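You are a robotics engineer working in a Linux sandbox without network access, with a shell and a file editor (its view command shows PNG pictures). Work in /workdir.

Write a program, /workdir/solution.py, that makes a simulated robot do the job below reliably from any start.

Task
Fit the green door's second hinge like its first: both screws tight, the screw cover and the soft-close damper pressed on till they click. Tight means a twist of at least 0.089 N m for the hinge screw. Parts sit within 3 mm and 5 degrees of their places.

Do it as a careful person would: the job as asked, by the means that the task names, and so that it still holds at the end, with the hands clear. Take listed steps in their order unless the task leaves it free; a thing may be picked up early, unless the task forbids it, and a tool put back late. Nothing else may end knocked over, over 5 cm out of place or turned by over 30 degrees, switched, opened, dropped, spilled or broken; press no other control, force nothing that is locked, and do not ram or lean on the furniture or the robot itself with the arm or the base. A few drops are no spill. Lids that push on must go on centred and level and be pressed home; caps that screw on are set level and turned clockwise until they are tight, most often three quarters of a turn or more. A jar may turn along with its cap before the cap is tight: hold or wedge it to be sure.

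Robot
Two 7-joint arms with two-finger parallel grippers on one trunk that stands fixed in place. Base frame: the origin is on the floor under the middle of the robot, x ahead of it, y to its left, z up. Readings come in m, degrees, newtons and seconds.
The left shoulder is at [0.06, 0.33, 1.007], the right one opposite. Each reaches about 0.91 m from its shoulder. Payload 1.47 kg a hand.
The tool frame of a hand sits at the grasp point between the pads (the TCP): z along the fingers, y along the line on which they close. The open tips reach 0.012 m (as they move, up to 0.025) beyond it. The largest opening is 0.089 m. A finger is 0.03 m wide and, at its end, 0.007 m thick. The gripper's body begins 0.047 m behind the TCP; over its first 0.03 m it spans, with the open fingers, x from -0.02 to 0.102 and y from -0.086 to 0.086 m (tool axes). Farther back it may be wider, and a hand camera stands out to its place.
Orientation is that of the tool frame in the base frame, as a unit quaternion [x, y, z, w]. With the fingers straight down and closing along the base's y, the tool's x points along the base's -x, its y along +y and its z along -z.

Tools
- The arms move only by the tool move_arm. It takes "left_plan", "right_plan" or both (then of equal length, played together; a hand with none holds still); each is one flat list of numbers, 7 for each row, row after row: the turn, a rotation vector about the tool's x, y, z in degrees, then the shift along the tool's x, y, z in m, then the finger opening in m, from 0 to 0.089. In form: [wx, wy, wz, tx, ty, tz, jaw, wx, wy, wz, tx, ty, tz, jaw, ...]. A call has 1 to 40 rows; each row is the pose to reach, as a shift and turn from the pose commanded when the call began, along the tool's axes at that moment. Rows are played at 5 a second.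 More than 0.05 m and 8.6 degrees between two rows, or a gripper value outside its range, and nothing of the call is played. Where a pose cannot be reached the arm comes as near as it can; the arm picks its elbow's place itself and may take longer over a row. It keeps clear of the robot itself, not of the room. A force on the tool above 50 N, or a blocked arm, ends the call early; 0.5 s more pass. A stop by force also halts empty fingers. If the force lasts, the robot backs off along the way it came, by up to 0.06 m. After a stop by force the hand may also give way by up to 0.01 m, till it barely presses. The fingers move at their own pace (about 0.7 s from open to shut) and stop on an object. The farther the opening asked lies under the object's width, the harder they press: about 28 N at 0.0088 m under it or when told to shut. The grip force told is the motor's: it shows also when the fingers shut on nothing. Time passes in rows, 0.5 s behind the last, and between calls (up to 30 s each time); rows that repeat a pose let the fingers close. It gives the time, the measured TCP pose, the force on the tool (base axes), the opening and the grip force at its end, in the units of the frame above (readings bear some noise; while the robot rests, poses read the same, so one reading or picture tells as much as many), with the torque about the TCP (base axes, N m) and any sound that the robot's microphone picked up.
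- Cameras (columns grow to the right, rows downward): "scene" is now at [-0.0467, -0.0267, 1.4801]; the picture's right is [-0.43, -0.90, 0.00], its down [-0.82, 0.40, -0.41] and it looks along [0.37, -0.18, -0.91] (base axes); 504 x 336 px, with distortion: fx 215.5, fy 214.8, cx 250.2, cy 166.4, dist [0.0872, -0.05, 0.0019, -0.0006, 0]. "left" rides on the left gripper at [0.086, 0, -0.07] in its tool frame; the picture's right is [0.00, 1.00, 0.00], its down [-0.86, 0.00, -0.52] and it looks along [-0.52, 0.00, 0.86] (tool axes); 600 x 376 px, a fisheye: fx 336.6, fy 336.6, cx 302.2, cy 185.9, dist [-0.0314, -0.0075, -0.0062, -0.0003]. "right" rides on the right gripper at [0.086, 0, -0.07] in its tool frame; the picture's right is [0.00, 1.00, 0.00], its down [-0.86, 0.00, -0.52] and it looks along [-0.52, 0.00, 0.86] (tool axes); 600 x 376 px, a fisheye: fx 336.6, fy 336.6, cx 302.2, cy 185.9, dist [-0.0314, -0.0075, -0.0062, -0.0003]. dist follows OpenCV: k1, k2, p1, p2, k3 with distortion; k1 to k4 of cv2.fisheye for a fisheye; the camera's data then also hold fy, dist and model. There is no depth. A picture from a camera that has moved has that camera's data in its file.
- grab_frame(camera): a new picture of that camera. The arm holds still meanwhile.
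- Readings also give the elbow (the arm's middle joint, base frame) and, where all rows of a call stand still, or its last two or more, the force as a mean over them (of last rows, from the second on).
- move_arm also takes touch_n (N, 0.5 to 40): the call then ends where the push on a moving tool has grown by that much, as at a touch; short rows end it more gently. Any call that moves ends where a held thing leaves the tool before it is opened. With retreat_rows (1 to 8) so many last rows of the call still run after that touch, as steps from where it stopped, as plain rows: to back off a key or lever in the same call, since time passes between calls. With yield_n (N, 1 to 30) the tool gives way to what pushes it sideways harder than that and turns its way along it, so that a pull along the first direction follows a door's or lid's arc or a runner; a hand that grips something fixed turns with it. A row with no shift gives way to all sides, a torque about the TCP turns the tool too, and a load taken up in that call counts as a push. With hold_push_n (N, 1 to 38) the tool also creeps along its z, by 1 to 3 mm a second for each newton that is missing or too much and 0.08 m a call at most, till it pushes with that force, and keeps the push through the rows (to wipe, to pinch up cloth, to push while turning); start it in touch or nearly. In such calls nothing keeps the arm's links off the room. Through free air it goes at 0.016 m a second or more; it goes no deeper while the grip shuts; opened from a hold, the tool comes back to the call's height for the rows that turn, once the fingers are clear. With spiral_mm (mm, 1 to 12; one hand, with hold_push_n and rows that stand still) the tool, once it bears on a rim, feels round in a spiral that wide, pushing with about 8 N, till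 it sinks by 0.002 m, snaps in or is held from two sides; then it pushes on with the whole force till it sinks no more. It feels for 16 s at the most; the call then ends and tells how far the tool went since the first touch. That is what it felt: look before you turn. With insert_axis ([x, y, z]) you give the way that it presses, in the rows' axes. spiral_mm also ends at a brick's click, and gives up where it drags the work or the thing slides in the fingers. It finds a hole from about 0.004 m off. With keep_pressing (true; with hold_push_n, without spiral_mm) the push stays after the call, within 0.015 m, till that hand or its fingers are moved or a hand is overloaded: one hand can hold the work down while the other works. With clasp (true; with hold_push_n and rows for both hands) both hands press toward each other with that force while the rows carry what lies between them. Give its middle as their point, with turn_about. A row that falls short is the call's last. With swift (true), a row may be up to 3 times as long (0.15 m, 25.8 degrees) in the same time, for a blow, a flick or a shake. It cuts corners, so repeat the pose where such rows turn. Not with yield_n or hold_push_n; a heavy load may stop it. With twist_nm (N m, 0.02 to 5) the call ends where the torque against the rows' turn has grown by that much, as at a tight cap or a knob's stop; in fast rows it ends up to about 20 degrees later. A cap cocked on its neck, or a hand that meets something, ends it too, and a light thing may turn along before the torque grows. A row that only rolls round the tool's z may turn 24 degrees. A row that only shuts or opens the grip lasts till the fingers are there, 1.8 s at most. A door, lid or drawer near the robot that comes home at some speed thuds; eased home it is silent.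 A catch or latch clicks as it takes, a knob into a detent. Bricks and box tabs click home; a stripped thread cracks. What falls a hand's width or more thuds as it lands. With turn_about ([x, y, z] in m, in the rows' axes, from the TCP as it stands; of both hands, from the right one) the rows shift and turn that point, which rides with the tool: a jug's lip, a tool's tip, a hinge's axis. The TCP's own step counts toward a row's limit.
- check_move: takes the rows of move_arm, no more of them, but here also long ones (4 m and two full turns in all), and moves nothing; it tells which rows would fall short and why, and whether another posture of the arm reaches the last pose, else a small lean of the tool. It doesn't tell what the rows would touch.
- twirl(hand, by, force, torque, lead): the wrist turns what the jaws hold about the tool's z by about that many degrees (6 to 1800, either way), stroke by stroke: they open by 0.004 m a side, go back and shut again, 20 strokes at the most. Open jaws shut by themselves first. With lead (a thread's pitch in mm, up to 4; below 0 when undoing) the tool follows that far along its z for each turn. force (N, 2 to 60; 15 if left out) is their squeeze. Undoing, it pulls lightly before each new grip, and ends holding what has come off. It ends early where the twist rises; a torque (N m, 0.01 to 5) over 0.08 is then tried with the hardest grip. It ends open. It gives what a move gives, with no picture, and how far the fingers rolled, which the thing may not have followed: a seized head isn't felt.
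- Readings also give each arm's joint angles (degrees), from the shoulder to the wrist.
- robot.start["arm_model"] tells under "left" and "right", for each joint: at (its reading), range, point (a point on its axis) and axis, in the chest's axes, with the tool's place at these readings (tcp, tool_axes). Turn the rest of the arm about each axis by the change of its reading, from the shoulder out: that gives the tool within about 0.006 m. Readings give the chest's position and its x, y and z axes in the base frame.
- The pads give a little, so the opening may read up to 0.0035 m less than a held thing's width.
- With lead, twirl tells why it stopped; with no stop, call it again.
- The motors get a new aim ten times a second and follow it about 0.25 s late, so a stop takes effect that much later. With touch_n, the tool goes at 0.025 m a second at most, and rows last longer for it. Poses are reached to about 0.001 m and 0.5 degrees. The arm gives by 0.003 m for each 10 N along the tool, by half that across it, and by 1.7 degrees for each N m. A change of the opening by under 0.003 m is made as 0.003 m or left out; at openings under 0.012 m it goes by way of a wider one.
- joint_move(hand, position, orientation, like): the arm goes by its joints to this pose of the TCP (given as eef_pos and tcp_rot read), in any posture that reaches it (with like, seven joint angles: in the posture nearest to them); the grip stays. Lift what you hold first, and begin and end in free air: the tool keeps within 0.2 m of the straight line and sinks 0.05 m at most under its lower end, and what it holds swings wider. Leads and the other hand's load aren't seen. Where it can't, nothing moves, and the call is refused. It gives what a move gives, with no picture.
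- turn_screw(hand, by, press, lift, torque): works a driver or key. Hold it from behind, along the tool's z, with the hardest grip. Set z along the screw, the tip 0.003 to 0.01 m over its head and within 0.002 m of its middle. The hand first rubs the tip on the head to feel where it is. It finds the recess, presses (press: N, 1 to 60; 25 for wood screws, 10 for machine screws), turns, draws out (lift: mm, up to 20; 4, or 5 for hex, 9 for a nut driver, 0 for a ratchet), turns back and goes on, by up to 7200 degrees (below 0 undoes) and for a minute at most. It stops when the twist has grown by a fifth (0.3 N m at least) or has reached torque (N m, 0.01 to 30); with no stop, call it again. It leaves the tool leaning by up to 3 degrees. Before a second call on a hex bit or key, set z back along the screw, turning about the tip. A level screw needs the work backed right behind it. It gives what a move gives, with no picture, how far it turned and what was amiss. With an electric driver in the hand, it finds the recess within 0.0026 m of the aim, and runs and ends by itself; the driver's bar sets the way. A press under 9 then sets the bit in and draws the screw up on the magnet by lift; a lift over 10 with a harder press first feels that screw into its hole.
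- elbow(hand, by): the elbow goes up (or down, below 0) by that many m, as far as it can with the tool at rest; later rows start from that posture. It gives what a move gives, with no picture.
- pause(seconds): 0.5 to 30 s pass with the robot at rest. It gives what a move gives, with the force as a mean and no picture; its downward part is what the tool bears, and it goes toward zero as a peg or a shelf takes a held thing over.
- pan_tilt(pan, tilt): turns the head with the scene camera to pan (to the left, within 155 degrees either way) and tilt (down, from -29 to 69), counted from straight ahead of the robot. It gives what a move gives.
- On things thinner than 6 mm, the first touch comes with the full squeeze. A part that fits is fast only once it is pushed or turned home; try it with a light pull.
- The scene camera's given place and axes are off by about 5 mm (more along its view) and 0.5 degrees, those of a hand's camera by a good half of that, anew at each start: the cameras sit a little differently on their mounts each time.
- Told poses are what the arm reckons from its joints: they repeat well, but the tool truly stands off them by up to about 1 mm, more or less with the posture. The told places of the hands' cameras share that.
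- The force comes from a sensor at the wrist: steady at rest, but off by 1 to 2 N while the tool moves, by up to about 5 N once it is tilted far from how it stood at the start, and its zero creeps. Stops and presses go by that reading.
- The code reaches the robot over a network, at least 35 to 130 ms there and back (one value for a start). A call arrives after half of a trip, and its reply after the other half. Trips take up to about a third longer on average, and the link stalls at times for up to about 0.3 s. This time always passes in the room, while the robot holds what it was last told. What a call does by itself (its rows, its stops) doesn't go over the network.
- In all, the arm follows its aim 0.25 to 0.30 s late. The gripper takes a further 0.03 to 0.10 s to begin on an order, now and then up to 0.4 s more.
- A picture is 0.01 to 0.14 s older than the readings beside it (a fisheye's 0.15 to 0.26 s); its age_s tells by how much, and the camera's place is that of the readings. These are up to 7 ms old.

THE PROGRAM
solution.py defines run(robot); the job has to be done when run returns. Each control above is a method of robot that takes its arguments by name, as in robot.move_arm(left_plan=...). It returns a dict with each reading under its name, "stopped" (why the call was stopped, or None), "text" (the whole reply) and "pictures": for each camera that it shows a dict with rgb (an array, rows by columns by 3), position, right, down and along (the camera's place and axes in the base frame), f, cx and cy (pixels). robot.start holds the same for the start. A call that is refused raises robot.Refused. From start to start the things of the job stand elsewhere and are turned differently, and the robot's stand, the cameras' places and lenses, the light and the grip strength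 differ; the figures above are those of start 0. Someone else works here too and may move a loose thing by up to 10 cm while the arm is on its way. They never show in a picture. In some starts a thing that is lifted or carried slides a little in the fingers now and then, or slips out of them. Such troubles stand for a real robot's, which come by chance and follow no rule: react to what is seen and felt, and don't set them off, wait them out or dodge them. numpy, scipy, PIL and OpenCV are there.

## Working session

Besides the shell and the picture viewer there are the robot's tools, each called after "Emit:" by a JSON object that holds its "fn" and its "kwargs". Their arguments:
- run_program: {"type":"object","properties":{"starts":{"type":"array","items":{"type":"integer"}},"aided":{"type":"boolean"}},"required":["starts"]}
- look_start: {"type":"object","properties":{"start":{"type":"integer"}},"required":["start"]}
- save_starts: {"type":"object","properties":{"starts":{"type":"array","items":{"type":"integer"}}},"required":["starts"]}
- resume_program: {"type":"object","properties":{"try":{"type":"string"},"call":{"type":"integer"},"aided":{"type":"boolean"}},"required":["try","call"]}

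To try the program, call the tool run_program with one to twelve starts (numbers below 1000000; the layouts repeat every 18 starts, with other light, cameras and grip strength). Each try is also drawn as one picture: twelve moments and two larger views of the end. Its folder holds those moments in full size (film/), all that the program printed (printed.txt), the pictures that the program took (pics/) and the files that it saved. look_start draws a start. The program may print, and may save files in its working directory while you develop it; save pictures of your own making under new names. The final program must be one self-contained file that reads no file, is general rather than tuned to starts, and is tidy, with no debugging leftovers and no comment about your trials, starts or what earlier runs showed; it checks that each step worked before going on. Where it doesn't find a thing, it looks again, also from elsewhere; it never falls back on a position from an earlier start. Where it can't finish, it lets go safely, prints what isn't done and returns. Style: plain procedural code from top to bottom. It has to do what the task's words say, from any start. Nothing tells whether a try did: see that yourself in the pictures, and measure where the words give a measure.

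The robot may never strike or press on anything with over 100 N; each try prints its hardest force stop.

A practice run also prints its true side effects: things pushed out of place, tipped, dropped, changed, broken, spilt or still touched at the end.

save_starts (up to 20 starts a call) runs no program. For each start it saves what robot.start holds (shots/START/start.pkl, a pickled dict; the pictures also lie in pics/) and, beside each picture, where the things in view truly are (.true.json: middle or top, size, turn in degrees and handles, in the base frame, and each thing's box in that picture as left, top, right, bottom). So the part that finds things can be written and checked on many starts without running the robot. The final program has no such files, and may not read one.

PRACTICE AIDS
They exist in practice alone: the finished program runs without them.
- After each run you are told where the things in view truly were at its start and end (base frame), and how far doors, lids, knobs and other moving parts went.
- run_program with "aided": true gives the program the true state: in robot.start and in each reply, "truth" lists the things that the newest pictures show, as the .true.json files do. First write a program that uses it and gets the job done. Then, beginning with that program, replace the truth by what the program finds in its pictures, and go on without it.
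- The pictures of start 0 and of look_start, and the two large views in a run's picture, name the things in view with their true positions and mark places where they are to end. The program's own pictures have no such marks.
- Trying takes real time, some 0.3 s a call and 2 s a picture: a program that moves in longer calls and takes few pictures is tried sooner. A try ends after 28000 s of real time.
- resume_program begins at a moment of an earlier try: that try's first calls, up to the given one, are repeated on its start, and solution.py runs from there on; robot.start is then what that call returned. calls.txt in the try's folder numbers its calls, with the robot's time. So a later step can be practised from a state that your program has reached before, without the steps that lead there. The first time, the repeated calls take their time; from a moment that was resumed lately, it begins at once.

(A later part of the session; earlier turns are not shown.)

```bash
cd /workdir && cat src/70_steps.py src/90_run.py
```

```text
# ---------------------------------------------------------------- bringing a held part to its seat

# Sideways offsets (mm) at which a part is tried where it does not go in at once.
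PECKS = [(0, 0)] + [(radius * np.cos(np.radians(a)), radius * np.sin(np.radians(a)))
                    for radius, angles in ((0.7, (180, 300, 60, 240, 0, 120)), (1.4, (90, 270, 210, 30, 330, 150))) for a in angles]


def see_held(view):
    """Measures how the held part sits in the fingers, also where it has slid or turned between them."""
    hand = view["hand"]
    name, grip = STATE["held"][hand]
    across, pads = np.abs(grip[1, :3]), shift(z=0.015)
    pose, share = fit_pose(SHAPES[name], [view], view["tool"] @ grip, np.r_[1.2 - 0.5 * across, 0.4 + 0.3 * across])
    if share < 0.6:
        guesses = [view["tool"] @ pads @ shift(x * MM, 0, z * MM) @ turn("y", degrees) @ inv(pads) @ grip
                   for x in (0, -3, 3, -6, 6) for z in (0, -3, 3, 6) for degrees in (0, -8, 8, -16, 16)]
        fits = [fit_pose(SHAPES[name], [view], guess, np.r_[1.5 - 0.8 * across, 0.5 + 2.5 * across]) for guess in guesses]
        # Parts slide downward, which one picture cannot tell from a shift along its line of sight.
        slid = max(fits, key=lambda fit: fit[1] - 35 * np.linalg.norm((fit[0] - view["tool"] @ grip)[:2, 3]))
        trace("   slid?", round(share, 2), round(slid[1], 2), show(inv(view["tool"] @ grip) @ slid[0]))
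        if slid[1] > share + 0.18:
            pose, share = slid
    trace("held", name, round(share, 2), show(inv(view["tool"] @ grip) @ pose))
    if share < LIKELY:
        raise Setback(f"the {name} does not sit right in the fingers")
    STATE["held"][hand] = (name, inv(view["tool"]) @ pose)
    view["held"] = [STATE["held"][hand]]


def see_fixed(name, view):
    """Measures the door, the driver's block or the seated hinge again, as this hand's camera sees it from here.
    Until a screw is tight, the weight of the hinge's arm may tip it in its bore."""
    known, rim = STATE["things"][name], shift(x=-0.018)
    loose = name == "hinge" and not STATE["tight"]
    guesses = [known @ rim @ turn("y", -degrees) @ inv(rim) for degrees in ((0, 2, 4, 6) if loose else (0,))]
    pose, share = best_fit(SHAPES[name], [view], guesses, (1.5, 1.5, 0.4, 0.05, 1.0 if loose else 0.05, 0.7))
    trace("fixed", name, round(share, 2), show(inv(known) @ pose))
    if share < LIKELY:
        raise Setback(f"the {name} is not where it should be")
    return pose


def tool_for(hand, pose):
    """The tool pose that puts the held part at this pose."""
    return pose @ inv(STATE["held"][hand][1])


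def hover(robot, hand, seat, work, back, up):
    """Shows the held part and the work to the hand's camera in one picture. Returns the seat as it is seen there."""
    tool = tool_for(hand, seat)
    travel(robot, hand, shift(*(-back * unit(tool[:3, 0] * [1, 1, 0]) + [0, 0, up])) @ tool)
    view = look(robot, hand)
    see_held(view)
    return see_fixed(work, view) @ inv(STATE["things"][work]) @ seat


def peck(robot, hand, seat, clear, entered, touch, stride, offsets):
    """Lowers the held part from `clear` above its seat, trying beside where it does not get within `entered` of it.
    Tells whether it went in."""
    for x, y in offsets:
        goal = shift(x * MM, y * MM) @ tool_for(hand, seat)
        arrive(robot, hand, shift(z=clear) @ goal, rest=2)
        left = feel_down(robot, hand, goal, touch, stride=stride)
        trace("peck", x, y, round(left * 1000, 1), show(inv(seat) @ tool_pose(hand) @ STATE["held"][hand][1]))
        if left < entered:
            return True
        arrive(robot, hand, at_height(tool_pose(hand), goal[2, 3] + clear + 0.002), stride=0.01)
    return False


def insert(robot, hand, seat, work, sight, *feel):
    """Puts the held part into its hole in the work; after a few vain tries it is looked at again."""
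    for offsets in (PECKS[:4], PECKS[:1] + PECKS[4:7], PECKS[7:]):
        seen = hover(robot, hand, seat, work, *sight)
        if peck(robot, hand, seen, *feel, offsets):
            return seen
    raise Setback(f"the {STATE['held'][hand][0]} does not go in")


# ---------------------------------------------------------------- the hinge

def lay_out(robot):
    """Lays the screws ready on the door's face, and moves the parts away that the fitted hinge would put out of reach."""
    things = STATE["things"]
    for name in SCREWS:
        if not at_station(things[name]):
            make_room(robot, name)
            lay_down(robot, take(robot, name)["hand"])
    for name in ("cover", "damper"):
        now, later = (grip_options(name, things[name], others) for others in (others_than(name), with_hinge_fitted(others_than(name))))
        if now and (not later or later[0]["cost"] > now[0]["cost"] + 2):
            lay_down(robot, take(robot, name)["hand"])


def seat_hinge(robot):
    """Lowers the cup into the bore, slowly: a push on the bore's rim would turn the hinge in the fingers."""
    things, hand = STATE["things"], fetch(robot, "hinge")
    seat = insert(robot, hand, things["door"], "door", (0.03, 0.035), 0.014, 0.0022, 2.0, 0.001)
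    let_go(robot, hand)
    things["hinge"] = seat
    error = inv(seat) @ see_fixed("hinge", look(robot, hand))
    if np.linalg.norm(error[:2, 3]) > 0.002 or error[2, 3] > 0.003 or abs(heading(error[:3, 0])) > 2:
        raise Setback("the hinge does not sit right in its bore")
    things["hinge"] = things["door"]
    STATE["fitted"].add("hinge")


# ---------------------------------------------------------------- starting the screws by hand

HEAD_GRIP = shift(z=tip_reach(0.009) - 0.003) @ turn("y", -90)
SCREW_FACING = 100


def stood_up(screw, facing):
    """A screw at the same place with its point straight down, turned as a hand with this facing holds it."""
    return upright(screw[:3, 3], facing) @ turn("y", -90)


def take_by_head(robot, name, screw, facing, doubt, screens):
    """The right hand takes a screw that stands head up, as deep as there is room for the fingers.
    `doubt` is the direction in which the screw's place is least sure."""
    screw = stood_up(screw, facing)
    travel(robot, "right", shift(z=0.022) @ screw @ inv(HEAD_GRIP), 0.0125)
    view = {**look(robot, "right"), "screens": screens}
    guesses = [shift(*far * doubt) @ screw @ shift(y=y * MM) for far in np.arange(-3, 4) * 0.0015 for y in (0, -1.3, 1.3)]
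    seen, share = best_fit(SCREW, [view], guesses, (0.5, 1.5, 1.5, 0.01, 1, 1), (3, 2, 1.5, 1))
    line_of_sight = sight("right", seen)
    seen = shift(*np.linalg.lstsq(np.c_[line_of_sight, doubt], (screw - seen)[:3, 3], rcond=None)[0][0] * line_of_sight) @ seen
    trace("offered", round(share, 2), show(inv(screw) @ seen))
    if share < LIKELY:
        raise Setback(f"the head of the {name} is not to be seen")
    goal, short = stood_up(seen, facing) @ inv(HEAD_GRIP), 0.0
    arrive(robot, "right", shift(z=0.0085) @ goal, rest=2)
    move(robot, "right", goal, stride=0.001, touch_n=1.5)
    if STATE["reading"]["stopped"]:
        short = tool_pose("right")[2, 3] + 0.0008 - goal[2, 3]
        arrive(robot, "right", shift(z=short + 0.003) @ goal, shift(z=short) @ goal, stride=0.002, rest=2)
    grasp(robot, "right", name, shift(z=short) @ HEAD_GRIP, 0.009)


def hand_over(robot):
    """Low over the door's bare face, the left hand tilts its screw head up, and the right hand takes it over."""
    tilt_left_hand(robot, 77.5)
    see_held(look(robot, "left"))
    name, grip = STATE["held"]["left"]
    screw = tool_pose("left") @ grip
    level = Rotation.align_vectors([[0, 0, -1.0]], [screw[:3, 0]])[0].as_matrix()
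    arrive(robot, "left", tool_for("left", frame(screw[:3, 3], level @ screw[:3, :3])))
    screw = tool_pose("left") @ grip
    take_by_head(robot, name, screw, TILT_FACING, sight("left", screw), [(finger_boxes(opening("left")), tool_pose("left"))])
    del STATE["held"]["left"]
    set_jaw(robot, "left", 0.02)
    arrive(robot, "right", shift(z=0.02) @ tool_pose("right"))
    park(robot, "left")
    travel(robot, "right", upright(apply(STATE["things"]["door"], [*STATION, 0.054]), SCREW_FACING))


def hold_by_point(point):
    """Notes the screw as hanging straight from the right hand, with its point here in the tool frame."""
    STATE["held"]["right"] = (STATE["held"]["right"][0], shift(*point) @ turn("y", -90) @ shift(x=-0.012))


def find_hole(robot, k):
    """Looks at the held screw and its hole, then sets the point on the flange beside the hole: that tells how far along
    the line of sight the point is. Returns the screw's pose with its point in the mouth of the hole."""
    hinge = STATE["things"]["hinge"]
    seen = hover(robot, "right", stood_up(shift(z=0.012) @ hinge @ HOLES[k], SCREW_FACING), "hinge", 0.0, 0.012)
    mouth = stood_up(shift(*apply(seen, [0.012, 0, 0])[:2], hinge[2, 3] + 0.014), SCREW_FACING)
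    point = apply(STATE["held"]["right"][1], [0.012, 0, 0])
    hold_by_point(point)
    flange = shift(*hinge[:3, 1] * (0.006, -0.006)[k]) @ tool_for("right", mouth)
    arrive(robot, "right", shift(z=0.007) @ flange)
    longer = feel_down(robot, "right", flange, 1.5, 0.003, 0.001)
    trace("flange", longer)
    arrive(robot, "right", shift(z=longer + 0.004) @ flange)
    line_of_sight = point - STATE["mount"]["right"][:3, 3]
    hold_by_point(point + longer * line_of_sight / line_of_sight[2])
    return mouth


def is_fast(robot):
    """Takes the started screw by its head again and pulls lightly."""
    set_jaw(robot, "right", 0.0)
    before, start = STATE["reading"]["right_force"][2], STATE["aim"]["right"]
    pull = before - play(robot, "right", [shift(z=0.0022) @ start] * 3)["right_force"][2]
    trace("pull", pull)
    play(robot, "right", [start] * 2)
    return pull > 1.3


def start_screw(robot, k):
    """Stands a screw in its hole and gives it the first turns with the fingers."""
    name = SCREWS[k]
    screw = STATE["things"][name]
    if screw[2, 0] < -0.8:
        give_way_to(robot, "right")
        take_by_head(robot, name, screw, SCREW_FACING, turn("z", SCREW_FACING)[:3, 0], [])
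        arrive(robot, "right", shift(z=0.012) @ tool_pose("right"))
    else:
        fetch(robot, name)
        hand_over(robot)
    for offsets in (PECKS[:4], PECKS[:1] + PECKS[4:], PECKS):
        if peck(robot, "right", shift(z=-0.003) @ find_hole(robot, k), 0.0065, 0.0017, 1.5, 0.001, offsets):
            play(robot, "right", [STATE["aim"]["right"]] * 10, hold_push_n=3)
            note(robot.twirl(hand="right", by=540, lead=1.8, force=15), "right")
            hold_by_point([0, 0, apply(STATE["held"]["right"][1], [0.012, 0, 0])[2]])
            if is_fast(robot):
                STATE["fitted"].add(name)
                return let_go(robot, "right")
    raise Setback(f"the {name} does not take")


# ---------------------------------------------------------------- the driver

TIGHT = 0.089


def take_driver(robot):
    things, grip = STATE["things"], shift(z=0.18) @ FLIP
    give_way_to(robot, "right")
    travel(robot, "right", things["driver"] @ shift(z=0.09) @ grip, 0.07)
    view, turns = look(robot, "right"), (0, 12, -12)
    pose, share = best_fit(DRIVER, [view], [things["driver"] @ turn("z", a) for a in turns], (1, 1, 0.3, 0.6, 0.6, 3))
    trace("driver", share, show(pose))
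    if share < SURE:
        del things["driver"]
        raise Setback("the driver is not where it was")
    arrive(robot, "right", shift(z=0.075) @ pose @ grip)
    if feel_down(robot, "right", pose @ grip, 4, 0.0) > 0.003:
        raise Setback("the fingers met something on their way to the driver")
    grasp(robot, "right", "driver", grip, 0.042)
    arrive(robot, "right", STATE["aim"]["right"] @ shift(z=-0.08), stride=0.01)


def twist_held(robot, idle):
    """With the bit in the recess, turns the wrist on a little. Returns the twist that the screw withstands."""
    start = STATE["aim"]["right"]
    for degrees in (3, 6, 9, 12, 15):
        twist = play(robot, "right", [start @ turn("z", degrees)] * 4, hold_push_n=3)["right_wrist_torque"][2] - idle
        if twist > TIGHT + 0.03:
            break
    play(robot, "right", [start] * 2)
    return twist


def tighten(robot, k):
    """Drives a started screw home with the electric driver and measures its twist."""
    things, name = STATE["things"], SCREWS[k]
    if "right" not in STATE["held"]:
        take_driver(robot)
    for x, y in PECKS[:6]:
        head = shift(*things[name][:3, 3] + [2 * x * MM, 2 * y * MM, 0.004]) @ turn("z", 0)
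        travel(robot, "right", tool_for("right", shift(z=0.025) @ head))
        see_held(look(robot, "right"))
        arrive(robot, "right", tool_for("right", shift(z=0.005) @ head), rest=2)
        idle = STATE["reading"]["right_wrist_torque"][2]
        note(robot.turn_screw(hand="right", by=3600, press=20, lift=4), "right")
        check_hold("right")
        tip = (tool_pose("right") @ STATE["held"]["right"][1])[2, 3]
        things[name] = at_height(things[name], min(things[name][2, 3], tip))
        trace("tip", tip - things["door"][2, 3], STATE["reading"]["stopped"], T(robot, "hinge screw"))
        tight = tip < things["door"][2, 3] + 0.0045 and twist_held(robot, idle) > TIGHT
        arrive(robot, "right", shift(z=0.025) @ STATE["aim"]["right"], stride=0.01)
        if tight:
            return STATE["tight"].add(name)
    raise Setback(f"the {name} does not get tight")


def put_driver_back(robot):
    if "right" in STATE["held"]:
        insert(robot, "right", STATE["things"]["tool block"] @ shift(z=-0.064), "tool block", (0.015, 0.08), 0.07, 0.004, 4, 0.004)
        let_go(robot, "right", 0.028, 0.09)


# ---------------------------------------------------------------- the cover and the damper

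def clicks(robot, hand, forces):
    """Presses down harder and harder until something has clicked."""
    for force in forces:
        if "snap" not in STATE["heard"] and "click" not in STATE["heard"]:
            play(robot, hand, [STATE["aim"][hand]] * 8, hold_push_n=force)
    return "snap" in STATE["heard"] or "click" in STATE["heard"]


def press_with_tips(robot, hand, name, seat):
    """Presses on a part from above with the shut fingers. Tells whether it clicked."""
    top = upright(apply(seat, [0, 0, SHAPES[name]["boxes"][0, 1, 2] + tip_reach(0.0)]), facing_of(tool_pose(hand)))
    set_jaw(robot, hand, 0.0)
    arrive(robot, hand, shift(z=0.012) @ top)
    feel_down(robot, hand, top, 2.5, stride=0.002)
    clicked = clicks(robot, hand, (12, 22, 32))
    arrive(robot, hand, shift(z=0.03) @ top, stride=0.01)
    return clicked


def press_on(robot, name):
    """Sets the cover or the damper on the hinge, feels it into place and presses until it clicks."""
    hand = fetch(robot, name)
    place = min(seats_of(name), key=lambda seat: strain(hand, tool_for(hand, seat)))
    for x in (0, -1.2, 1.2, 0):
        seat = hover(robot, hand, place, "hinge", 0.02, 0.03)
        goal, STATE["heard"] = tool_for(hand, seat @ shift(x=x * MM)), ""
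        arrive(robot, hand, shift(z=0.015) @ goal, rest=2)
        if feel_down(robot, hand, goal, 2.5, stride=0.002) > 0.0028:
            trace("first touch", tool_pose(hand)[2, 3] - goal[2, 3])
            play(robot, hand, [STATE["aim"][hand]] * 5, hold_push_n=10, spiral_mm=3, insert_axis=(-goal[2, :3]).tolist())
        trace("rests", tool_pose(hand)[2, 3] - goal[2, 3])
        if tool_pose(hand)[2, 3] < goal[2, 3] + 0.0036:
            clicked = clicks(robot, hand, (10, 16, 22))
            let_go(robot, hand)
            if clicked or press_with_tips(robot, hand, name, seat):
                STATE["things"][name] = place
                return STATE["fitted"].add(name)
            break
        arrive(robot, hand, shift(z=0.02) @ goal, stride=0.005)
    raise Setback(f"the {name} does not click")


def look_over(robot):
    """Looks from two sides whether the hinge, the cover and the damper sit in their places."""
    things = STATE["things"]
    views = look_round(robot, (("right", -0.03, -0.02, 60), ("right", -0.06, 0.0, -10)), things["door"][:2, 3], 0.87)
    for name in SEATS:
        pose, share = fit_pose(SHAPES[name], views, things[name], (1.5, 1.5, 1.5, 1, 1, 2))
        error = inv(things[name]) @ pose
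        trace("final", name, round(share, 2), show(error))
        if share < LIKELY or np.linalg.norm(error[:3, 3]) > 0.003 or angle_of(error) > 5:
            raise Setback(f"the {name} is not seen in its place")


# ---------------------------------------------------------------- the job

STEPS = [("find the things", survey),
         ("lay the parts out", lay_out),
         ("seat the hinge", seat_hinge),
         ("start the first screw", lambda robot: start_screw(robot, 0)),
         ("start the second screw", lambda robot: start_screw(robot, 1)),
         ("tighten the first screw", lambda robot: tighten(robot, 0)),
         ("tighten the second screw", lambda robot: tighten(robot, 1)),
         ("put the driver back", put_driver_back),
         ("press the cover on", lambda robot: press_on(robot, "cover")),
         ("press the damper on", lambda robot: press_on(robot, "damper")),
         ("look the hinge over", look_over)]


def free_hands(robot):
    """Lays down what the hands still hold and takes them out of the way."""
    for hand in ("right", "left"):
        if hand in STATE["held"] and opening(hand) < 0.0015:
            # A screw may still hang between the shut fingers; it is to fall from here and not from high up.
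            del STATE["held"][hand]
            set_jaw(robot, hand, 0.015)
        if hand in STATE["held"]:
            STATE["width"][hand] = opening(hand)
        else:
            park(robot, hand)
    for hand, (name, _) in list(STATE["held"].items()):
        if name == "driver":
            put_driver_back(robot)
        else:
            lay_down(robot, hand)
        park(robot, hand)


def recover(robot):
    """After a setback: empties the hands and finds out anew where the loose things are."""
    note(robot.pause(seconds=1.0), *HANDS)
    free_hands(robot)
    if "tool block" in STATE["things"]:
        if "driver" not in STATE["things"]:
            find_driver(robot, look_round(robot, HIGH_LOOKS, (0.0, 0.0), CRUISE))
        if loose_parts():
            find_parts(robot, loose_parts())


def work(robot, steps):
    """Does the steps in their order, each until it is done or the same trouble keeps coming back.
    Returns the titles of those that are not done."""
    for index, (title, step) in enumerate(steps):
        troubles = []
        while True:
            try:
                if troubles:
                    recover(robot)
                step(robot)
                break
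            except (Setback, robot.Refused) as trouble:
                print(f"{title}: {trouble}")
                troubles.append(str(trouble))
                if len(troubles) == 30 or (troubles.count(str(trouble)) == 5 and not isinstance(trouble, Slip)):
                    return [title for title, _ in steps[index:]]
    return []


def run(robot):
    STATE.update({"jaw": dict.fromkeys(HANDS, OPEN), "mount": dict.fromkeys(HANDS, NOMINAL_MOUNT), "aim": {}, "heard": "",
                  "things": {}, "held": {}, "width": {}, "missed": set(), "fallen": set(), "fitted": set(), "tight": set()})
    note(robot.start, *HANDS)
    undone = work(robot, STEPS)
    undone += work(robot, [("take the hands away", free_hands)])
    print("Not done: " + "; ".join(undone) if undone else "Done: the hinge is fitted.")
```

```bash
cd /workdir && cat dev/lib.py dev/tr.sh dev/a5.py dev/st.py dev/mk.py; ls runs/046_start41; grep -n "" runs/046_start41/trace.txt | tail -120 | cut -c1-200
```

```text
import glob,pickle,sys
exec(''.join(open(f).read() for f in sorted(glob.glob('/workdir/src/*.py'))))
from scipy.optimize import least_squares
import geo
from geo import sheet
np.set_printoptions(precision=4,suppress=True,linewidth=200)
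STATE.update(mount={'left':NOMINAL_MOUNT,'right':NOMINAL_MOUNT},things={},held={},bench=.74,fallen=set(),missed=set(),**{'false screws':[]})
def old_mount(x): return frame(geo.MOUNT_P+x[:3],geo.MOUNT_R@Rotation.from_rotvec(x[3:6]).as_matrix())
def old_views(run,x,name):
    L=pickle.load(open(f'/workdir/runs/{run}/log.pkl','rb')); STATE['mount'][name]=old_mount(x)
    return [make_view(l['cam'],name,frame(l['p'],l['R']),l['jaw']) for l in L]
def overlay(shape,pose,view,size=360,pad=12,title='',gamma=.7):
    e=visible_edges(shape,pose,view); uv=project(view,apply(pose,e[:,:3] if len(e)>3 else shape['edges'][:,:3]))
    c=(uv.min(0)+uv.max(0))/2; w=min(600,(uv.max(0)-uv.min(0)).max()+2*pad); k=size/w
    M=np.array([[k,0,size/2-c[0]*k],[0,k,size/2-c[1]*k]]); t=cv2.warpAffine((255*(view['rgb'][:,:,::-1]/255.)**gamma).astype(np.uint8),M,(size,size),flags=cv2.INTER_CUBIC)
    if len(e)>3:
        for u,v in uv@M[:,:2].T+M[:,2]: cv2.circle(t,(int(u*16),int(v*16)),14,(0,0,255),-1,cv2.LINE_AA,4)
    cv2.putText(t,title,(2,12),0,.42,(0,255,255),1); return t
def fit_dims(make,d0,groups,iters=(5,3,2,2,1.5,1.5),sig=1.5,free=(5,5,5,5,5,5)):
    """groups: list of [views,pose]; d0: dict of dims"""
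    keys=list(d0); d=np.array([d0[k] for k in keys],float); D0=d.copy(); n=len(d)
    for reach in iters:
        sh=make(**dict(zip(keys,d))); J=[];G=[];W=[]
        for gi,(views,pose) in enumerate(groups):
            for v in views:
                eye=apply(inv(pose),lens_pose(v)[:3,3])
                def alle(s):
                    parts=[s['edges']]
                    for a,b,r in s['rods']:
                        a,b=np.array(a,float),np.array(b,float); q=unit(np.cross(b-a,eye/MM-(a+b)/2))*r
                        parts+=[line(a+sd*q,b+sd*q,spacing=1.0) for sd in(1,-1)]
                    return np.vstack(parts)
                A=alle(sh); e=visible_edges(sh,pose,v)
                if len(e)<4: continue
                idx=np.array([np.argmin(np.abs(A[:,:6]-r[:6]).sum(1)) for r in e])
                il=inv(lens_pose(v))@pose; px,al,nr=edge_normals(v,il,e); g,c=nearest_edges(v,px,al,nr,reach)
                j=np.zeros((len(e),n+6*len(groups)))
                for k in range(n):
                    for h in(1e-4,-1e-4):
                        dd=d.copy(); dd[k]+=h; B=alle(make(**dict(zip(keys,dd))))
                        if len(B)==len(A): j[:,k]=((to_pixels(v,apply(il,B[idx,:3]))-px)*nr).sum(1)/h; break
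                for k in range(6): j[:,n+6*gi+k]=((to_pixels(v,apply(il@SMALL_STEPS[k],e[:,:3]))-px)*nr).sum(1)/1e-5
                J.append(j);G.append(g);W.append(c*e[:,6])
        J=np.vstack(J);G=np.concatenate(G);W=np.concatenate(W); s=np.zeros(J.shape[1])
        pr=np.r_[np.full(n,sig**-2.),np.tile((np.maximum(free,1e-4)*np.repeat([MM,np.pi/180],3))**-2,len(groups))]
        for _ in range(6):
            t=W/(1+((G-J@s)/(.35*reach))**2)**1.5; s=np.linalg.solve(J.T@(J*t[:,None])+np.diag(pr),J.T@(t*G)-np.r_[(d-D0)*sig**-2,np.zeros(6*len(groups))])
        d+=s[:n]
        for gi,g in enumerate(groups): g[1]=g[1]@nudge(s[n+6*gi:n+6*gi+6])
    print({k:round(float(x),2) for k,x in zip(keys,d)},'med',np.median(np.abs(G-J@s)[W>.3]))
    return make(**dict(zip(keys,d)))
def show(p): return np.r_[p[:3,3]*1000,Rotation.from_matrix(p[:3,:3]).as_euler('ZYX',degrees=True)].round(2)
survey_=survey
def survey(s): return load(6 if s<9 else 7,s)
def load(run,start='*'):
    f=glob.glob(f'/workdir/runs/{int(run):03d}_start{start}/log.pkl')[0]
    L=pickle.load(open(f,'rb')); V=[]
    for l in L:
        v=make_view(l['pic'],l['hand'],l['tool'],l['jaw']); v.update({k:l[k] for k in l if k not in('pic',)}); V.append(v)
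    return V
def thumb(v,sc=.6,title=''):
    t=cv2.resize(v['rgb'][:,:,::-1],None,fx=sc,fy=sc,interpolation=cv2.INTER_AREA if sc<1 else cv2.INTER_CUBIC); cv2.putText(t,title,(2,12),0,.42,(0,255,255),1); return t


def edge_normals(view, in_lens, edges):
    pixels = to_pixels(view, apply(in_lens, edges[:, :3]))
    along = unit(to_pixels(view, apply(in_lens, edges[:, :3] + 0.0005 * edges[:, 3:6])) - pixels)
    return pixels, along, np.c_[-along[:, 1], along[:, 0]]
SMALL_STEPS = [nudge(1e-5 * np.eye(6)[k]) for k in range(6)]
def cal(s):
    m,D=pickle.load(open('/workdir/dev/cal.pkl','rb'))[s]; STATE['mount']=dict(m); return survey(s),D
def truths(V):
    out={}
    for v in V:
        for t in v['truth'] or []:
            L=out.setdefault(t['name'],[])
            if not any(np.linalg.norm(np.subtract(t['centre'],u['centre']))<.003 for u in L): L.append(t)
    return out
def crop(v,p,half,size=250,title='',gamma=.7):
    u,w=project(v,np.array(p,float)); k=size/(2*half); M=np.array([[k,0,size/2-u*k],[0,k,size/2-w*k]])
    t=cv2.warpAffine((255*(v['rgb'][:,:,::-1]/255.)**gamma).astype(np.uint8),M,(size,size),flags=cv2.INTER_CUBIC); cv2.putText(t,title,(2,12),0,.42,(0,255,255),1); return t

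def behind_fingers(view, points, g=0.0008):
    return hidden_by(grown(finger_boxes(view["jaw"]),g), apply(inv(view["tool"]), points), STATE["mount"][view["hand"]][:3, 3])
def world(s):
    STATE['things']=dict(pickle.load(open('/workdir/dev/world.pkl','rb'))[s]); STATE['bench']=STATE['things']['door'][2,3]-.022; return STATE['things']

trace=print
#!/bin/bash
# tr.sh RUN START [from to]: trace; without range only the non-move lines
f=/workdir/runs/$(printf %03d $1)_start$2/trace.txt
if [ -z "$3" ]; then awk '/^#/{n=$1; if ($0~/limit|left the tool|blocked|short/) print; next} {print n, $0}' $f | grep -v "fingers rolled\|stops so far" | sed -E 's/ +/ /g' | cut -c1-150
else awk -v a=$3 -v b=$4 '/^#/{n=substr($1,2)+0} n>=a&&n<=b' $f | grep -v "stops so far" | sed -E "s/ +/ /g; s/stopped in row [0-9]+ \((left|right) hand\): //; s/\{'touch_n': ([0-9.]+)\}/tn\1/; s/\{'hold_push_n': ([0-9.]+)\}/push\1/" | cut -c1-170; fi
from lib import *
V=load(45,22)
I=[i for i,v in enumerate(V) if 336<v['call']<385]
ims=[]
for i in I:
    v=V[i]; STATE.update(v['state'])
    ims.append(crop(v,[.431,-.03,.766],55 if v['tool'][2,3]<.87 else 40,240,'%d'%v['call']))
sheet(ims[:12],6)
print([t for t in V[I[3]]['truth'] if t['name']=='hinge screw'])
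"""st.py RUN [starts]: one line of key figures per start"""
import sys,glob,re
import numpy as np
for f in sorted(glob.glob('/workdir/runs/%03d_start*/trace.txt'%int(sys.argv[1])),key=lambda f:int(re.search(r'start(\d+)',f)[1])):
    s=re.search(r'start(\d+)',f)[1]
    if sys.argv[2:] and s not in sys.argv[2:]: continue
    out=[];pk=[];ex=9;fm=0
    for l in open(f):
        w=l.split()
        if not w: continue
        if pk and w[0] not in('peck',) and not l.startswith(('#',' ')): out.append('pk%d(%s)'%(len(pk),pk[-1])); pk=[]
        m=re.search(r' e\[\s*(-?\d+)\s+(-?\d+)',l)
        if m and int(m[2])<0 and int(m[2])>-30: ex=min(ex,int(m[1]))
        if l.startswith('== step'): out.append('|%s'%w[2])
        elif w[0]=='peck': pk.append(w[3])
        elif w[0]=='pull': out.append('pull%.1f'%float(w[1]))
        elif w[0]=='tip': out.append('tip%.1f'%(float(w[1])*1000))
        elif l.startswith('first touch'): out.append('SPIRAL%.1f'%(float(w[2])*1000))
        elif w[0]=='rests': out.append('rest%.1f'%(float(w[1])*1000))
        elif w[0]=='twist': out.append('tw%.2f'%float(w[1]))
        elif w[0]=='held':
            sh=float(re.search(r' (\d\.\d+) \[',l)[1]); v=np.array(re.search(r'\[(.*)\]',l)[1].split(),float)
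            if sh<.42 or np.abs(v[:3]).max()>1.5: out.append('held(%s %.2f %.1f)'%(w[1],sh,np.abs(v[:3]).max()))
        elif w[0] in('fixed','offered','final'):
            sh=float(re.search(r' (\d\.\d+) \[',l)[1])
            if sh<.42: out.append('%s(%s %.2f)'%(w[0],w[1],sh))
        elif 'snap' in l: out.append('snap')
        elif 'thud' in l: out.append('THUD')
        elif 'leant' in l: out.append('LEANT')
        elif 'out of reach' in l and l.startswith(' '): out.append('SHORT')
        elif re.match(r'(start|lay|seat|tighten|put|press|look|find|clear|take) the',l): out.append('!'+l.split(': ',1)[1].strip()[:46]+'!')
        elif l.startswith(('Done','Not done','Traceback')): out.append(l[:8].strip())
    print(s,' '.join(out)[:700],'ex',ex)
"""mk.py [RUN CALL] [last=N] [step=K] [start=S] [ex=file]: dev build"""
import sys,glob,pickle,base64,py_compile
a=[x for x in sys.argv[1:] if '=' not in x]; o=dict(x.split('=') for x in sys.argv[1:] if '=' in x)
s=''.join(open(f).read() for f in sorted(glob.glob('/workdir/src/*.py')))+open('/workdir/dev/log.py').read()
if a:
    f=glob.glob('/workdir/runs/%03d_start%s/states.pkl'%(int(a[0]),o.get('start','*')))[0]; st=pickle.load(open(f,'rb'))[int(a[1])]
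    if 'step' in o: st['step']=int(o['step'])
    s+='RESUME=%r\n'%base64.b64encode(pickle.dumps((int(a[1]),st))).decode(); print(f,'step',st.get('step'))
if 'last' in o: s+='LAST=%s\n'%o['last']
if 'ex' in o: s+=open('/workdir/dev/'+o['ex']).read()
open('/workdir/solution.py','w').write(s); py_compile.compile('/workdir/solution.py',doraise=True)
calls.txt
film
film.png
log.pkl
pics
printed.txt
solution.py
states.pkl
trace.txt
866:#754 t1574 joint_move l  p[ 304.6  143.2 1050.4] f-165 tilt0.2 F[ 1.3 -0.3  0.5] T[ 0.06  0.18 -0.01] jaw88.9 g0 q[  39  -34   -1  134   -1   80 -127] e[ -3  41 128] 
867:#755 t1576 l  p[304.7 145.3 919.7] f-165 tilt0.2 F[ 1.8 -0.8  0.7] T[0.13 0.26 0.  ] jaw88.9 g0 q[  38  -30   -1  152    0   57 -127] e[ -2  39 129] 
868:#756 pic 138 left 
869:found damper 0.6 0.26 0.24 0.2 [ 268.98  -30.26  740.11 -163.49    0.25    0.7 ]
870:found cover 0.34 0.16 0.18 0.17 0.34 0.44 0.63 0.23 0.3 0.35 [361.05 123.33 740.43  39.2    0.01   0.04]
871:== step 8 press the cover on at call 756
872:#757 t1580 l  p[ 304.   145.5 1049. ] f-165 tilt0.1 F[ 1.4 -0.6  0.3] T[ 0.09  0.18 -0.03] jaw88.9 g0 q[  38  -34   -1  134    0   80 -127] e[ -3  41 128] 
873:#758 t1583 joint_move l  p[ 339.7  150.2 1050.6] f-51 tilt0.1 F[ 1.7 -0.3  0.3] T[ 0.06  0.24 -0.02] jaw88.9 g0 q[ 41 -29  -6 130  -3  79 -15] e[ -1  40 129] 
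874:#759 t1586 l  p[339.3 150.  842.2] f-51 tilt0.0 F[ 1.4 -0.5  0.7] T[ 0.08  0.21 -0.01] jaw29.9 g0 q[ 40 -14  -7 155  -3  40 -16] e[  5  35 130] 
875:#760 pic 139 left 
876:cover seen 0.2 [362.46 122.81 740.42  38.99   0.02   0.05]
877:#761 t1588 l  p[341.1 149.2 797.4] f-51 tilt0.3 F[ 1.4 -0.4  0.6] T[ 0.08  0.2  -0.01] jaw29.9 g0 q[ 40  -6  -7 156  -2  30 -17] e[  8  32 130] 
878:#762 pic 140 left 
879:cover seen 0.18 [362.03 121.93 740.42  40.05   0.02   0.06]
880:#763 t1590 l  p[ 341.1  149.  1049.8] f-51 tilt0.3 F[ 1.7 -0.7  0.3] T[ 0.11  0.24 -0.01] jaw29.9 g0 q[ 40 -29  -6 130  -3  78 -16] e[ -1  40 129] 
881:#764 t1592 joint_move l  p[ 382.   558.1 1050. ] f35 tilt0.0 F[ 0.8 -0.2  0.6] T[ 0.04  0.11 -0.02] jaw29.9 g0 q[  5 -21 -34 120 -12  78  10] e[  0  36 130] 
882:#765 t1596 joint_move r  p[ 304.1 -185.3 1050. ] f155 tilt0.0 F[-0.9 -0.2  0. ] T[ 0.06 -0.12 -0.02] jaw88.9 g0 q[  31  -39   -1  137    0   82 -124] e[ -6 -40 127] 
883:#766 t1598 r  p[ 304.1 -185.7  920. ] f155 tilt0.1 F[-1.3 -0.6 -0.2] T[ 0.11 -0.17 -0.02] jaw88.9 g0 q[  32  -35   -1  156   -1   59 -124] e[ -5 -40 128] 
884:#767 pic 141 right 
885:#768 t1599 r  p[ 303.6 -186.2 1050.4] f155 tilt0.2 F[-0.7 -0.6 -0.2] T[ 0.11 -0.09 -0.01] jaw88.9 g0 q[  33  -39   -2  137   -1   82 -123] e[ -6 -41 127] 
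886:#769 t1601 joint_move r  p[ 304.6   43.5 1049.7] f-180 tilt0.0 F[-0.7 -0.2  0. ] T[ 0.06 -0.1  -0.02] jaw88.9 g0 q[  61   -6   -4  110    0   76 -123] e[  7 -32 130] 
887:#770 t1604 r  p[303.5  45.7 920.4] f-180 tilt0.0 F[-0.8 -0.5 -0.1] T[ 0.09 -0.12 -0.02] jaw88.9 g0 q[  60   -1   -3  126    0   55 -123] e[  9 -29 130] 
888:#771 pic 142 right 
889:#772 t1606 r  p[ 303.4   45.5 1050.5] f-180 tilt0.0 F[-0.9 -0.2 -0.8] T[ 0.06 -0.12 -0.02] jaw88.9 g0 q[  59   -6   -2  110    0   76 -123] e[  7 -31 130] 
890:#773 t1609 joint_move r  p[ 379.6 -560.5 1050. ] f-35 tilt0.3 F[-1.2 -0.7 -0.3] T[ 0.1  -0.16 -0.01] jaw88.9 g0 q[  4 -21 -34 120 -11  78  10] e[  0 -36 130] 
891:#774 t1613 joint_move l  p[ 304.8 -115.  1049.9] f-180 tilt0.2 F[ 1.7 -0.3  0.3] T[ 0.05  0.24 -0.02] jaw29.9 g0 q[  54    6    8   97   -1   78 -118] e[ 10  26 129] 
892:#775 t1615 l  p[ 303.7 -115.5  920.1] f180 tilt0.3 F[ 1.5 -0.6  0.4] T[ 0.11  0.21 -0.01] jaw88.9 g0 q[  59   10    2  113    0   57 -119] e[ 11  24 129] 
893:#776 pic 143 left 
894:#777 t1617 l  p[ 303.2 -115.6 1049.6] f180 tilt0.3 F[ 1.7 -0.6  0.5] T[ 0.1   0.24 -0.01] jaw88.9 g0 q[  58    6    4   97    0   78 -119] e[ 10  26 129] 
895:#778 t1618 joint_move l  p[ 305.   145.1 1049.8] f-165 tilt0.1 F[ 1.4 -0.5  1.1] T[0.09 0.21 0.  ] jaw88.9 g0 q[  38  -34    0  134    0   80 -128] e[ -4  40 128] 
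896:#779 t1620 l  p[303.6 143.8 920. ] f-165 tilt0.1 F[ 1.2 -0.4  0.6] T[ 0.08  0.18 -0.01] jaw88.9 g0 q[  38  -30   -1  153    0   57 -127] e[ -2  39 129] 
897:#780 pic 144 left 
898:found cover 0.37 0.16 0.19 0.18 0.33 0.48 0.65 0.0 0.29 0.34 [361.08 123.51 739.93  38.68  -0.04   0.02]
899:#781 t1624 l  p[ 303.2  144.3 1049.6] f-165 tilt0.2 F[ 1.4 -0.4  0.3] T[ 0.07  0.19 -0.01] jaw88.9 g0 q[  38  -34   -1  134    0   80 -127] e[ -3  41 128] 
900:#782 t1627 joint_move l  p[ 340.3  150.5 1050.2] f-51 tilt0.1 F[ 1.2 -0.5  0.5] T[ 0.09  0.17 -0.01] jaw88.9 g0 q[ 41 -29  -7 130  -3  79 -15] e[ -1  40 129] 
901:#783 t1629 l  p[339.9 150.9 842.4] f-51 tilt0.1 F[ 1.3 -0.4  0.5] T[ 0.06  0.19 -0.01] jaw29.6 g0 q[ 40 -14  -7 155  -3  40 -16] e[  5  35 130] 
902:#784 pic 145 left 
903:cover seen 0.32 [350.02 126.6  739.93  38.43  -0.03   0.  ]
904:#785 t1631 l  p[340.1 150.1 796.8] f-51 tilt0.1 F[ 1.5 -0.4  0.3] T[ 0.07  0.22 -0.01] jaw29.6 g0 q[ 40  -6  -8 156  -2  30 -17] e[  8  32 130] 
905:#786 pic 146 left 
906:cover seen 0.21 [360.19 123.71 739.95  39.1   -0.04   0.01]
907:#787 t1632 l  p[338.5 150.3 787. ] f-51 tilt0.1 F[ 1.4 -0.8  0.7] T[ 0.14  0.21 -0.01] jaw29.6 g0 q[ 40  -4  -8 157  -1  27 -18] e[  9  32 130] 
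908:#788 t1634 l {'touch_n': 2.5} p[338.9 150.6 767.4] f-51 tilt0.1 F[ 1.7 -0.4  0.8] T[ 0.06  0.24 -0.01] jaw29.6 g0 q[ 40   0  -7 157   0  23 -18] e[ 10  30 130] 
909:#789 t1636 l  p[338.9 150.6 767.5] f-51 tilt0.0 F[ 1.6 -0.5  1. ] T[ 0.04  0.23 -0.01] jaw10.4 g28 q[ 40   0  -7 157   0  23 -18] e[ 10  30 130] 
910:#790 t1637 l  p[338.9 150.6 767.5] f-51 tilt0.0 F[ 1.5 -0.4  0.7] T[ 0.07  0.22 -0.01] jaw29.9 g0 q[ 40   0  -7 157   0  23 -18] e[ 10  30 130] 
911:press the cover on: the fingers did not get the cover
912:#791 t1638 pause r {'seconds': 1.0} p[ 380.3 -560.  1050. ] f-35 tilt0.2 F[-0.5 -0.5  0.1] T[ 0.09 -0.06 -0.02] jaw88.9 g0 q[  4 -20 -34 120 -12  78  10] e[  0 -36 130] 
913:#792 t1641 l  p[ 338.   149.2 1049.8] f-51 tilt0.5 F[ 1.1 -0.5  0.6] T[ 0.07  0.16 -0.01] jaw29.9 g0 q[ 40 -29  -5 130  -3  79 -15] e[ -1  40 129] 
914:#793 t1643 joint_move l  p[ 380.8  558.7 1050.5] f35 tilt0.3 F[ 1.3 -0.6  0.7] T[ 0.11  0.18 -0.01] jaw29.9 g0 q[  5 -20 -34 120 -12  78  10] e[  0  36 130] 
915:#794 t1646 joint_move r  p[ 304.6 -185.3 1049.9] f155 tilt0.0 F[-0.7 -0.2 -0.4] T[ 0.06 -0.08 -0.02] jaw88.9 g0 q[  32  -39   -1  137    0   82 -124] e[ -6 -41 127] 
916:#795 t1648 r  p[ 303.5 -185.7  920.3] f155 tilt0.1 F[-0.3 -0.3  0.2] T[ 0.07 -0.03 -0.01] jaw88.9 g0 q[  32  -35   -1  156   -1   59 -124] e[ -5 -40 128] 
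917:#796 pic 147 right 
918:#797 t1650 r  p[ 303.  -185.9 1050.1] f155 tilt0.1 F[-0.7 -0.5 -0.4] T[ 0.09 -0.09 -0.01] jaw88.9 g0 q[  31  -39    0  137    0   82 -124] e[ -6 -41 127] 
919:#798 t1652 joint_move r  p[ 304.5   44.1 1050.1] f180 tilt0.2 F[-0.5 -0.6  0. ] T[ 0.12 -0.07 -0.01] jaw88.9 g0 q[  61   -6   -4  110    0   76 -122] e[  7 -31 130] 
920:#799 t1655 r  p[304.1  44.8 919.5] f-180 tilt0.0 F[-0.7 -0.5 -0.1] T[ 0.09 -0.1  -0.01] jaw88.9 g0 q[  60   -1   -3  126    0   55 -123] e[  9 -29 130] 
921:#800 pic 148 right 
922:#801 t1656 r  p[ 303.4   44.9 1049.4] f-180 tilt0.0 F[-1.  -0.6  0.1] T[ 0.1  -0.13 -0.01] jaw88.9 g0 q[  59   -6   -2  110    0   76 -123] e[  7 -31 130] 
923:#802 t1660 joint_move r  p[ 379.6 -560.1 1049.9] f-35 tilt0.2 F[-1.1 -0.9 -0.7] T[ 0.13 -0.13 -0.02] jaw88.9 g0 q[  5 -20 -34 120 -12  78  10] e[  0 -36 130] 
924:#803 t1664 joint_move l  p[ 304.1 -115.1 1049.7] f-180 tilt0.2 F[ 1.6 -1.   1. ] T[ 0.16  0.24 -0.02] jaw29.9 g0 q[  54    6    8   97   -1   78 -118] e[ 10  26 129] 
925:#804 t1666 l  p[ 304.4 -115.3  919.6] f-180 tilt0.0 F[ 1.  -0.4  0.7] T[ 0.07  0.14 -0.01] jaw88.9 g0 q[  59   10    2  113    0   57 -118] e[ 11  24 129] 
926:#805 pic 149 left 
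927:#806 t1668 l  p[ 304.4 -115.  1050.4] f180 tilt0.1 F[ 1.4 -1.   0.6] T[ 0.15  0.21 -0.02] jaw88.9 g0 q[  58    6    3   97    0   78 -118] e[ 10  26 129] 
928:#807 t1670 joint_move l  p[ 304.4  143.9 1050.9] f-165 tilt0.1 F[ 1.4 -0.5  0.3] T[ 0.09  0.2  -0.01] jaw88.9 g0 q[  38  -34    0  134    0   80 -128] e[ -3  40 128] 
929:#808 t1672 l  p[303.8 145.  919.1] f-165 tilt0.1 F[ 1.3 -0.5  0.5] T[0.09 0.19 0.  ] jaw88.9 g0 q[  38  -30   -1  153    0   57 -127] e[ -2  39 129] 
930:#809 pic 150 left 
931:found damper 0.59 0.26 0.22 0.23 [ 268.73  -30.27  740.12 -163.3     0.21    0.79]
932:found cover 0.34 0.14 0.19 0.18 0.34 0.48 0.63 0.22 0.31 0.33 [362.88 124.22 740.14  36.53  -0.02   0.01]
933:== step 8 press the cover on at call 809
934:#810 t1676 l  p[ 304.   145.3 1049.4] f-165 tilt0.3 F[ 1.3 -0.7  0.3] T[ 0.12  0.2  -0.02] jaw88.9 g0 q[  38  -34   -1  134   -1   80 -127] e[ -4  41 128] 
935:#811 t1680 joint_move l  p[ 342.5  152.1 1049.9] f-54 tilt0.1 F[ 1.4 -0.7  0.6] T[ 0.11  0.2  -0.02] jaw88.9 g0 q[ 42 -29  -7 130  -4  79 -18] e[ -1  40 129] 
936:#812 t1682 l  p[342.6 150.9 842.7] f-53 tilt0.3 F[ 1.8 -0.7  0.3] T[ 0.12  0.26 -0.01] jaw29.9 g0 q[ 40 -14  -8 154  -3  40 -18] e[  5  35 130] 
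937:#813 pic 151 left 
938:cover seen 0.22 [363.98 123.71 740.13  37.78   0.01   0.02]
939:#814 t1684 l  p[343.6 150.  797.9] f-52 tilt0.2 F[ 1.3 -0.5  0.7] T[0.09 0.2  0.  ] jaw29.9 g0 q[ 40  -6  -8 156  -2  30 -18] e[  8  32 130] 
940:#815 pic 152 left 
941:cover seen 0.2 [363.68 122.53 740.1   37.81   0.01   0.02]
942:#816 t1685 l  p[343.1 149.  787. ] f-52 tilt0.3 F[ 1.4 -0.7  0.8] T[ 0.12  0.21 -0.01] jaw29.9 g0 q[ 40  -4  -8 156   0  27 -19] e[  9  31 130] 
943:#817 t1687 l {'touch_n': 2.5} p[342.8 149.4 767.4] f-52 tilt0.3 F[ 1.1 -0.9  0.8] T[ 0.16  0.16 -0.01] jaw29.9 g0 q[ 40   0  -8 157   1  23 -20] e[ 11  30 130] 
944:#818 t1688 l  p[342.8 149.4 767.5] f-52 tilt0.3 F[ 1.1 -0.9  1.1] T[ 0.12  0.15 -0.02] jaw9.9 g28 q[ 40   0  -8 157   1  23 -20] e[ 11  30 130] 
945:#819 t1690 l  p[342.7 149.6 767.4] f-52 tilt0.1 F[ 1.5 -0.8  0.7] T[ 0.14  0.22 -0.01] jaw29.9 g0 q[ 40   0  -8 157   0  23 -20] e[ 11  30 130] 
946:press the cover on: the fingers did not get the cover
947:#820 t1691 pause r {'seconds': 1.0} p[ 380.  -559.9 1050.2] f-35 tilt0.1 F[-0.7 -0.4 -0.3] T[ 0.07 -0.09 -0.02] jaw88.9 g0 q[  5 -20 -34 120 -12  78  10] e[  0 -36 130] 
948:#821 t1693 l  p[ 342.5  149.9 1049.8] f-52 tilt0.3 F[ 1.9 -0.8 -0.1] T[ 0.14  0.26 -0.02] jaw29.9 g0 q[ 41 -28  -7 130  -3  78 -16] e[ -1  40 129] 
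949:#822 t1696 joint_move l  p[ 380.2  559.3 1049.9] f35 tilt0.1 F[ 1.5 -0.6  0.7] T[ 0.09  0.21 -0.01] jaw29.9 g0 q[  3 -20 -33 120 -11  77  10] e[  0  36 130] 
950:#823 t1699 joint_move r  p[ 304.3 -185.8 1050.3] f155 tilt0.3 F[-0.7 -0.1 -0.4] T[ 0.05 -0.1  -0.02] jaw88.9 g0 q[  32  -38   -1  137    0   82 -124] e[ -6 -40 127] 
951:#824 t1701 r  p[ 304.6 -184.9  919.7] f155 tilt0.1 F[-0.7 -0.1 -0.1] T[ 0.04 -0.09 -0.02] jaw88.9 g0 q[  32  -35   -1  156   -1   59 -123] e[ -5 -40 128] 
952:#825 pic 153 right 
953:#826 t1703 r  p[ 304.4 -184.7 1050.1] f155 tilt0.6 F[-0.5  0.1 -0.1] T[ 0.   -0.05 -0.01] jaw88.9 g0 q[  31  -39    0  137    0   81 -124] e[ -6 -41 127] 
954:#827 t1704 joint_move r  p[ 303.5   45.8 1050. ] f180 tilt0.5 F[-0.7 -0.7  0.1] T[ 0.15 -0.1  -0.02] jaw88.9 g0 q[  61   -6   -4  110   -1   77 -122] e[  7 -31 130] 
955:#828 t1706 r  p[305.1  43.7 919.6] f180 tilt0.5 F[-0.9 -0.4 -0.3] T[ 0.08 -0.13 -0.01] jaw88.9 g0 q[  60   -2   -3  127    0   54 -123] e[  9 -29 130] 
956:#829 pic 154 right 
957:#830 t1708 r  p[ 305.5   42.7 1049.7] f180 tilt0.8 F[-0.6 -0.3 -0.3] T[ 0.08 -0.08 -0.02] jaw88.9 g0 q[  59   -7   -2  111    0   75 -123] e[  7 -32 130] 
958:#831 t1711 joint_move r  p[ 379.4 -560.3 1050.3] f-35 tilt0.2 F[-1.3 -0.1  0. ] T[ 0.05 -0.15 -0.01] jaw88.9 g0 q[  3 -20 -33 120 -11  77  10] e[  0 -36 130] 
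959:#832 t1715 joint_move l  p[ 305.  -114.8 1050.8] f-180 tilt0.2 F[ 1.6 -0.7  0.3] T[ 0.13  0.22 -0.01] jaw29.9 g0 q[  52    6    9   96   -1   78 -118] e[ 10  26 129] 
960:#833 t1717 l  p[ 303.9 -116.1  919.5] f-180 tilt0.2 F[ 1.3 -0.5  0.6] T[ 0.09  0.19 -0.01] jaw88.9 g0 q[  52   10   10  113   -2   57 -117] e[ 12  24 129] 
961:#834 pic 155 left 
962:#835 t1719 l  p[ 302.7 -117.2 1049.5] f-180 tilt0.2 F[ 1.4 -0.8  0.5] T[ 0.13  0.19 -0.02] jaw88.9 g0 q[  50    6   12   97   -1   78 -118] e[ 10  26 129] 
963:#836 t1721 joint_move l  p[ 304.3  144.5 1049.7] f-165 tilt0.1 F[ 1.5 -0.7  0.9] T[ 0.12  0.2  -0.01] jaw88.9 g0 q[  39  -34   -1  134   -1   80 -127] e[ -3  41 128] 
964:#837 t1723 l  p[304.1 144.6 920.2] f-165 tilt0.0 F[ 1.2 -0.7  0.6] T[ 0.11  0.16 -0.01] jaw88.9 g0 q[  39  -30   -2  152   -1   57 -127] e[ -2  39 129] 
965:#838 pic 156 left 
966:found damper 0.61 0.25 0.23 0.23 [ 269.06  -30.18  740.12 -163.37    0.2     0.84]
967:found cover 0.34 0.14 0.18 0.17 0.39 0.49 0.66 0.24 0.28 0.33 [365.71 126.1  739.95  37.34  -0.02  -0.06]
968:== step 8 press the cover on at call 838
969:#839 t1727 l  p[ 303.7  144.1 1050. ] f-165 tilt0.1 F[ 1.6 -0.6  0.1] T[ 0.11  0.22 -0.01] jaw88.9 g0 q[  38  -34   -1  134    0   80 -127] e[ -4  40 128] 
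970:#840 t1730 joint_move l  p[ 344.8  153.2 1049.9] f-53 tilt0.1 F[ 1.3 -0.8  0.2] T[0.13 0.17 0.  ] jaw88.9 g0 q[ 41 -28  -8 130  -4  78 -17] e[  0  40 129] 
971:#841 t1732 l  p[345.7 152.9 842.4] f-52 tilt0.1 F[ 1.6 -0.9  0.2] T[ 0.15  0.23 -0.01] jaw29.9 g0 q[ 40 -14  -8 154  -3  39 -18] e[  5  35 130] 
972:#842 pic 157 left 
973:cover seen 0.45 [358.54 124.94 739.92  39.08  -0.04  -0.01]
974:#843 t1734 l  p[337.8 151.1 797.1] f-51 tilt0.4 F[ 1.8 -0.6  0.6] T[0.09 0.25 0.  ] jaw29.9 g0 q[ 40  -7  -8 157  -2  29 -16] e[  8  32 130] 
975:#844 pic 158 left 
976:cover seen 0.53 [357.45 125.96 739.99  37.49  -0.04   0.01]
977:#845 t1736 l  p[343.5 144.  786.8] f-52 tilt0.4 F[ 1.5 -0.8  0.4] T[ 0.14  0.21 -0.02] jaw29.9 g0 q[ 41  -3  -8 156  -2  27 -18] e[  9  31 130] 
978:#846 t1737 l {'touch_n': 2.5} p[343.5 144.1 767.5] f-52 tilt0.3 F[ 1.5 -0.6  0.8] T[ 0.11  0.21 -0.02] jaw29.9 g0 q[ 41   1  -8 156   0  23 -19] e[ 11  30 130] 
979:#847 t1739 l  p[343.4 144.2 767.4] f-52 tilt0.3 F[ 1.6 -0.5  0.8] T[ 0.09  0.21 -0.01] jaw9.9 g28 q[ 41   1  -8 156   0  23 -19] e[ 11  30 130] 
980:#848 t1740 l  p[343.4 144.1 767.4] f-52 tilt0.3 F[ 1.5 -0.6  0.8] T[ 0.09  0.21 -0.01] jaw29.9 g0 q[ 41   1  -8 156   0  23 -19] e[ 11  30 130] 
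981:press the cover on: the fingers did not get the cover
982:#849 t1742 l  p[ 342.8  145.4 1050.3] f-52 tilt0.1 F[ 1.7 -0.5  0.5] T[ 0.1   0.24 -0.01] jaw29.9 g0 q[ 42 -28  -7 129  -3  78 -16] e[  0  40 129] 
983:#850 t1744 joint_move l  p[ 379.   561.3 1049.6] f35 tilt0.2 F[ 1.7 -0.5  0.5] T[ 0.1   0.25 -0.02] jaw29.9 g0 q[  4 -20 -34 120 -11  78   9] e[  0  36 130] 
984:Not done: press the cover on; press the damper on; look the hinge over
985:== end at call 850 t 1743.9
```

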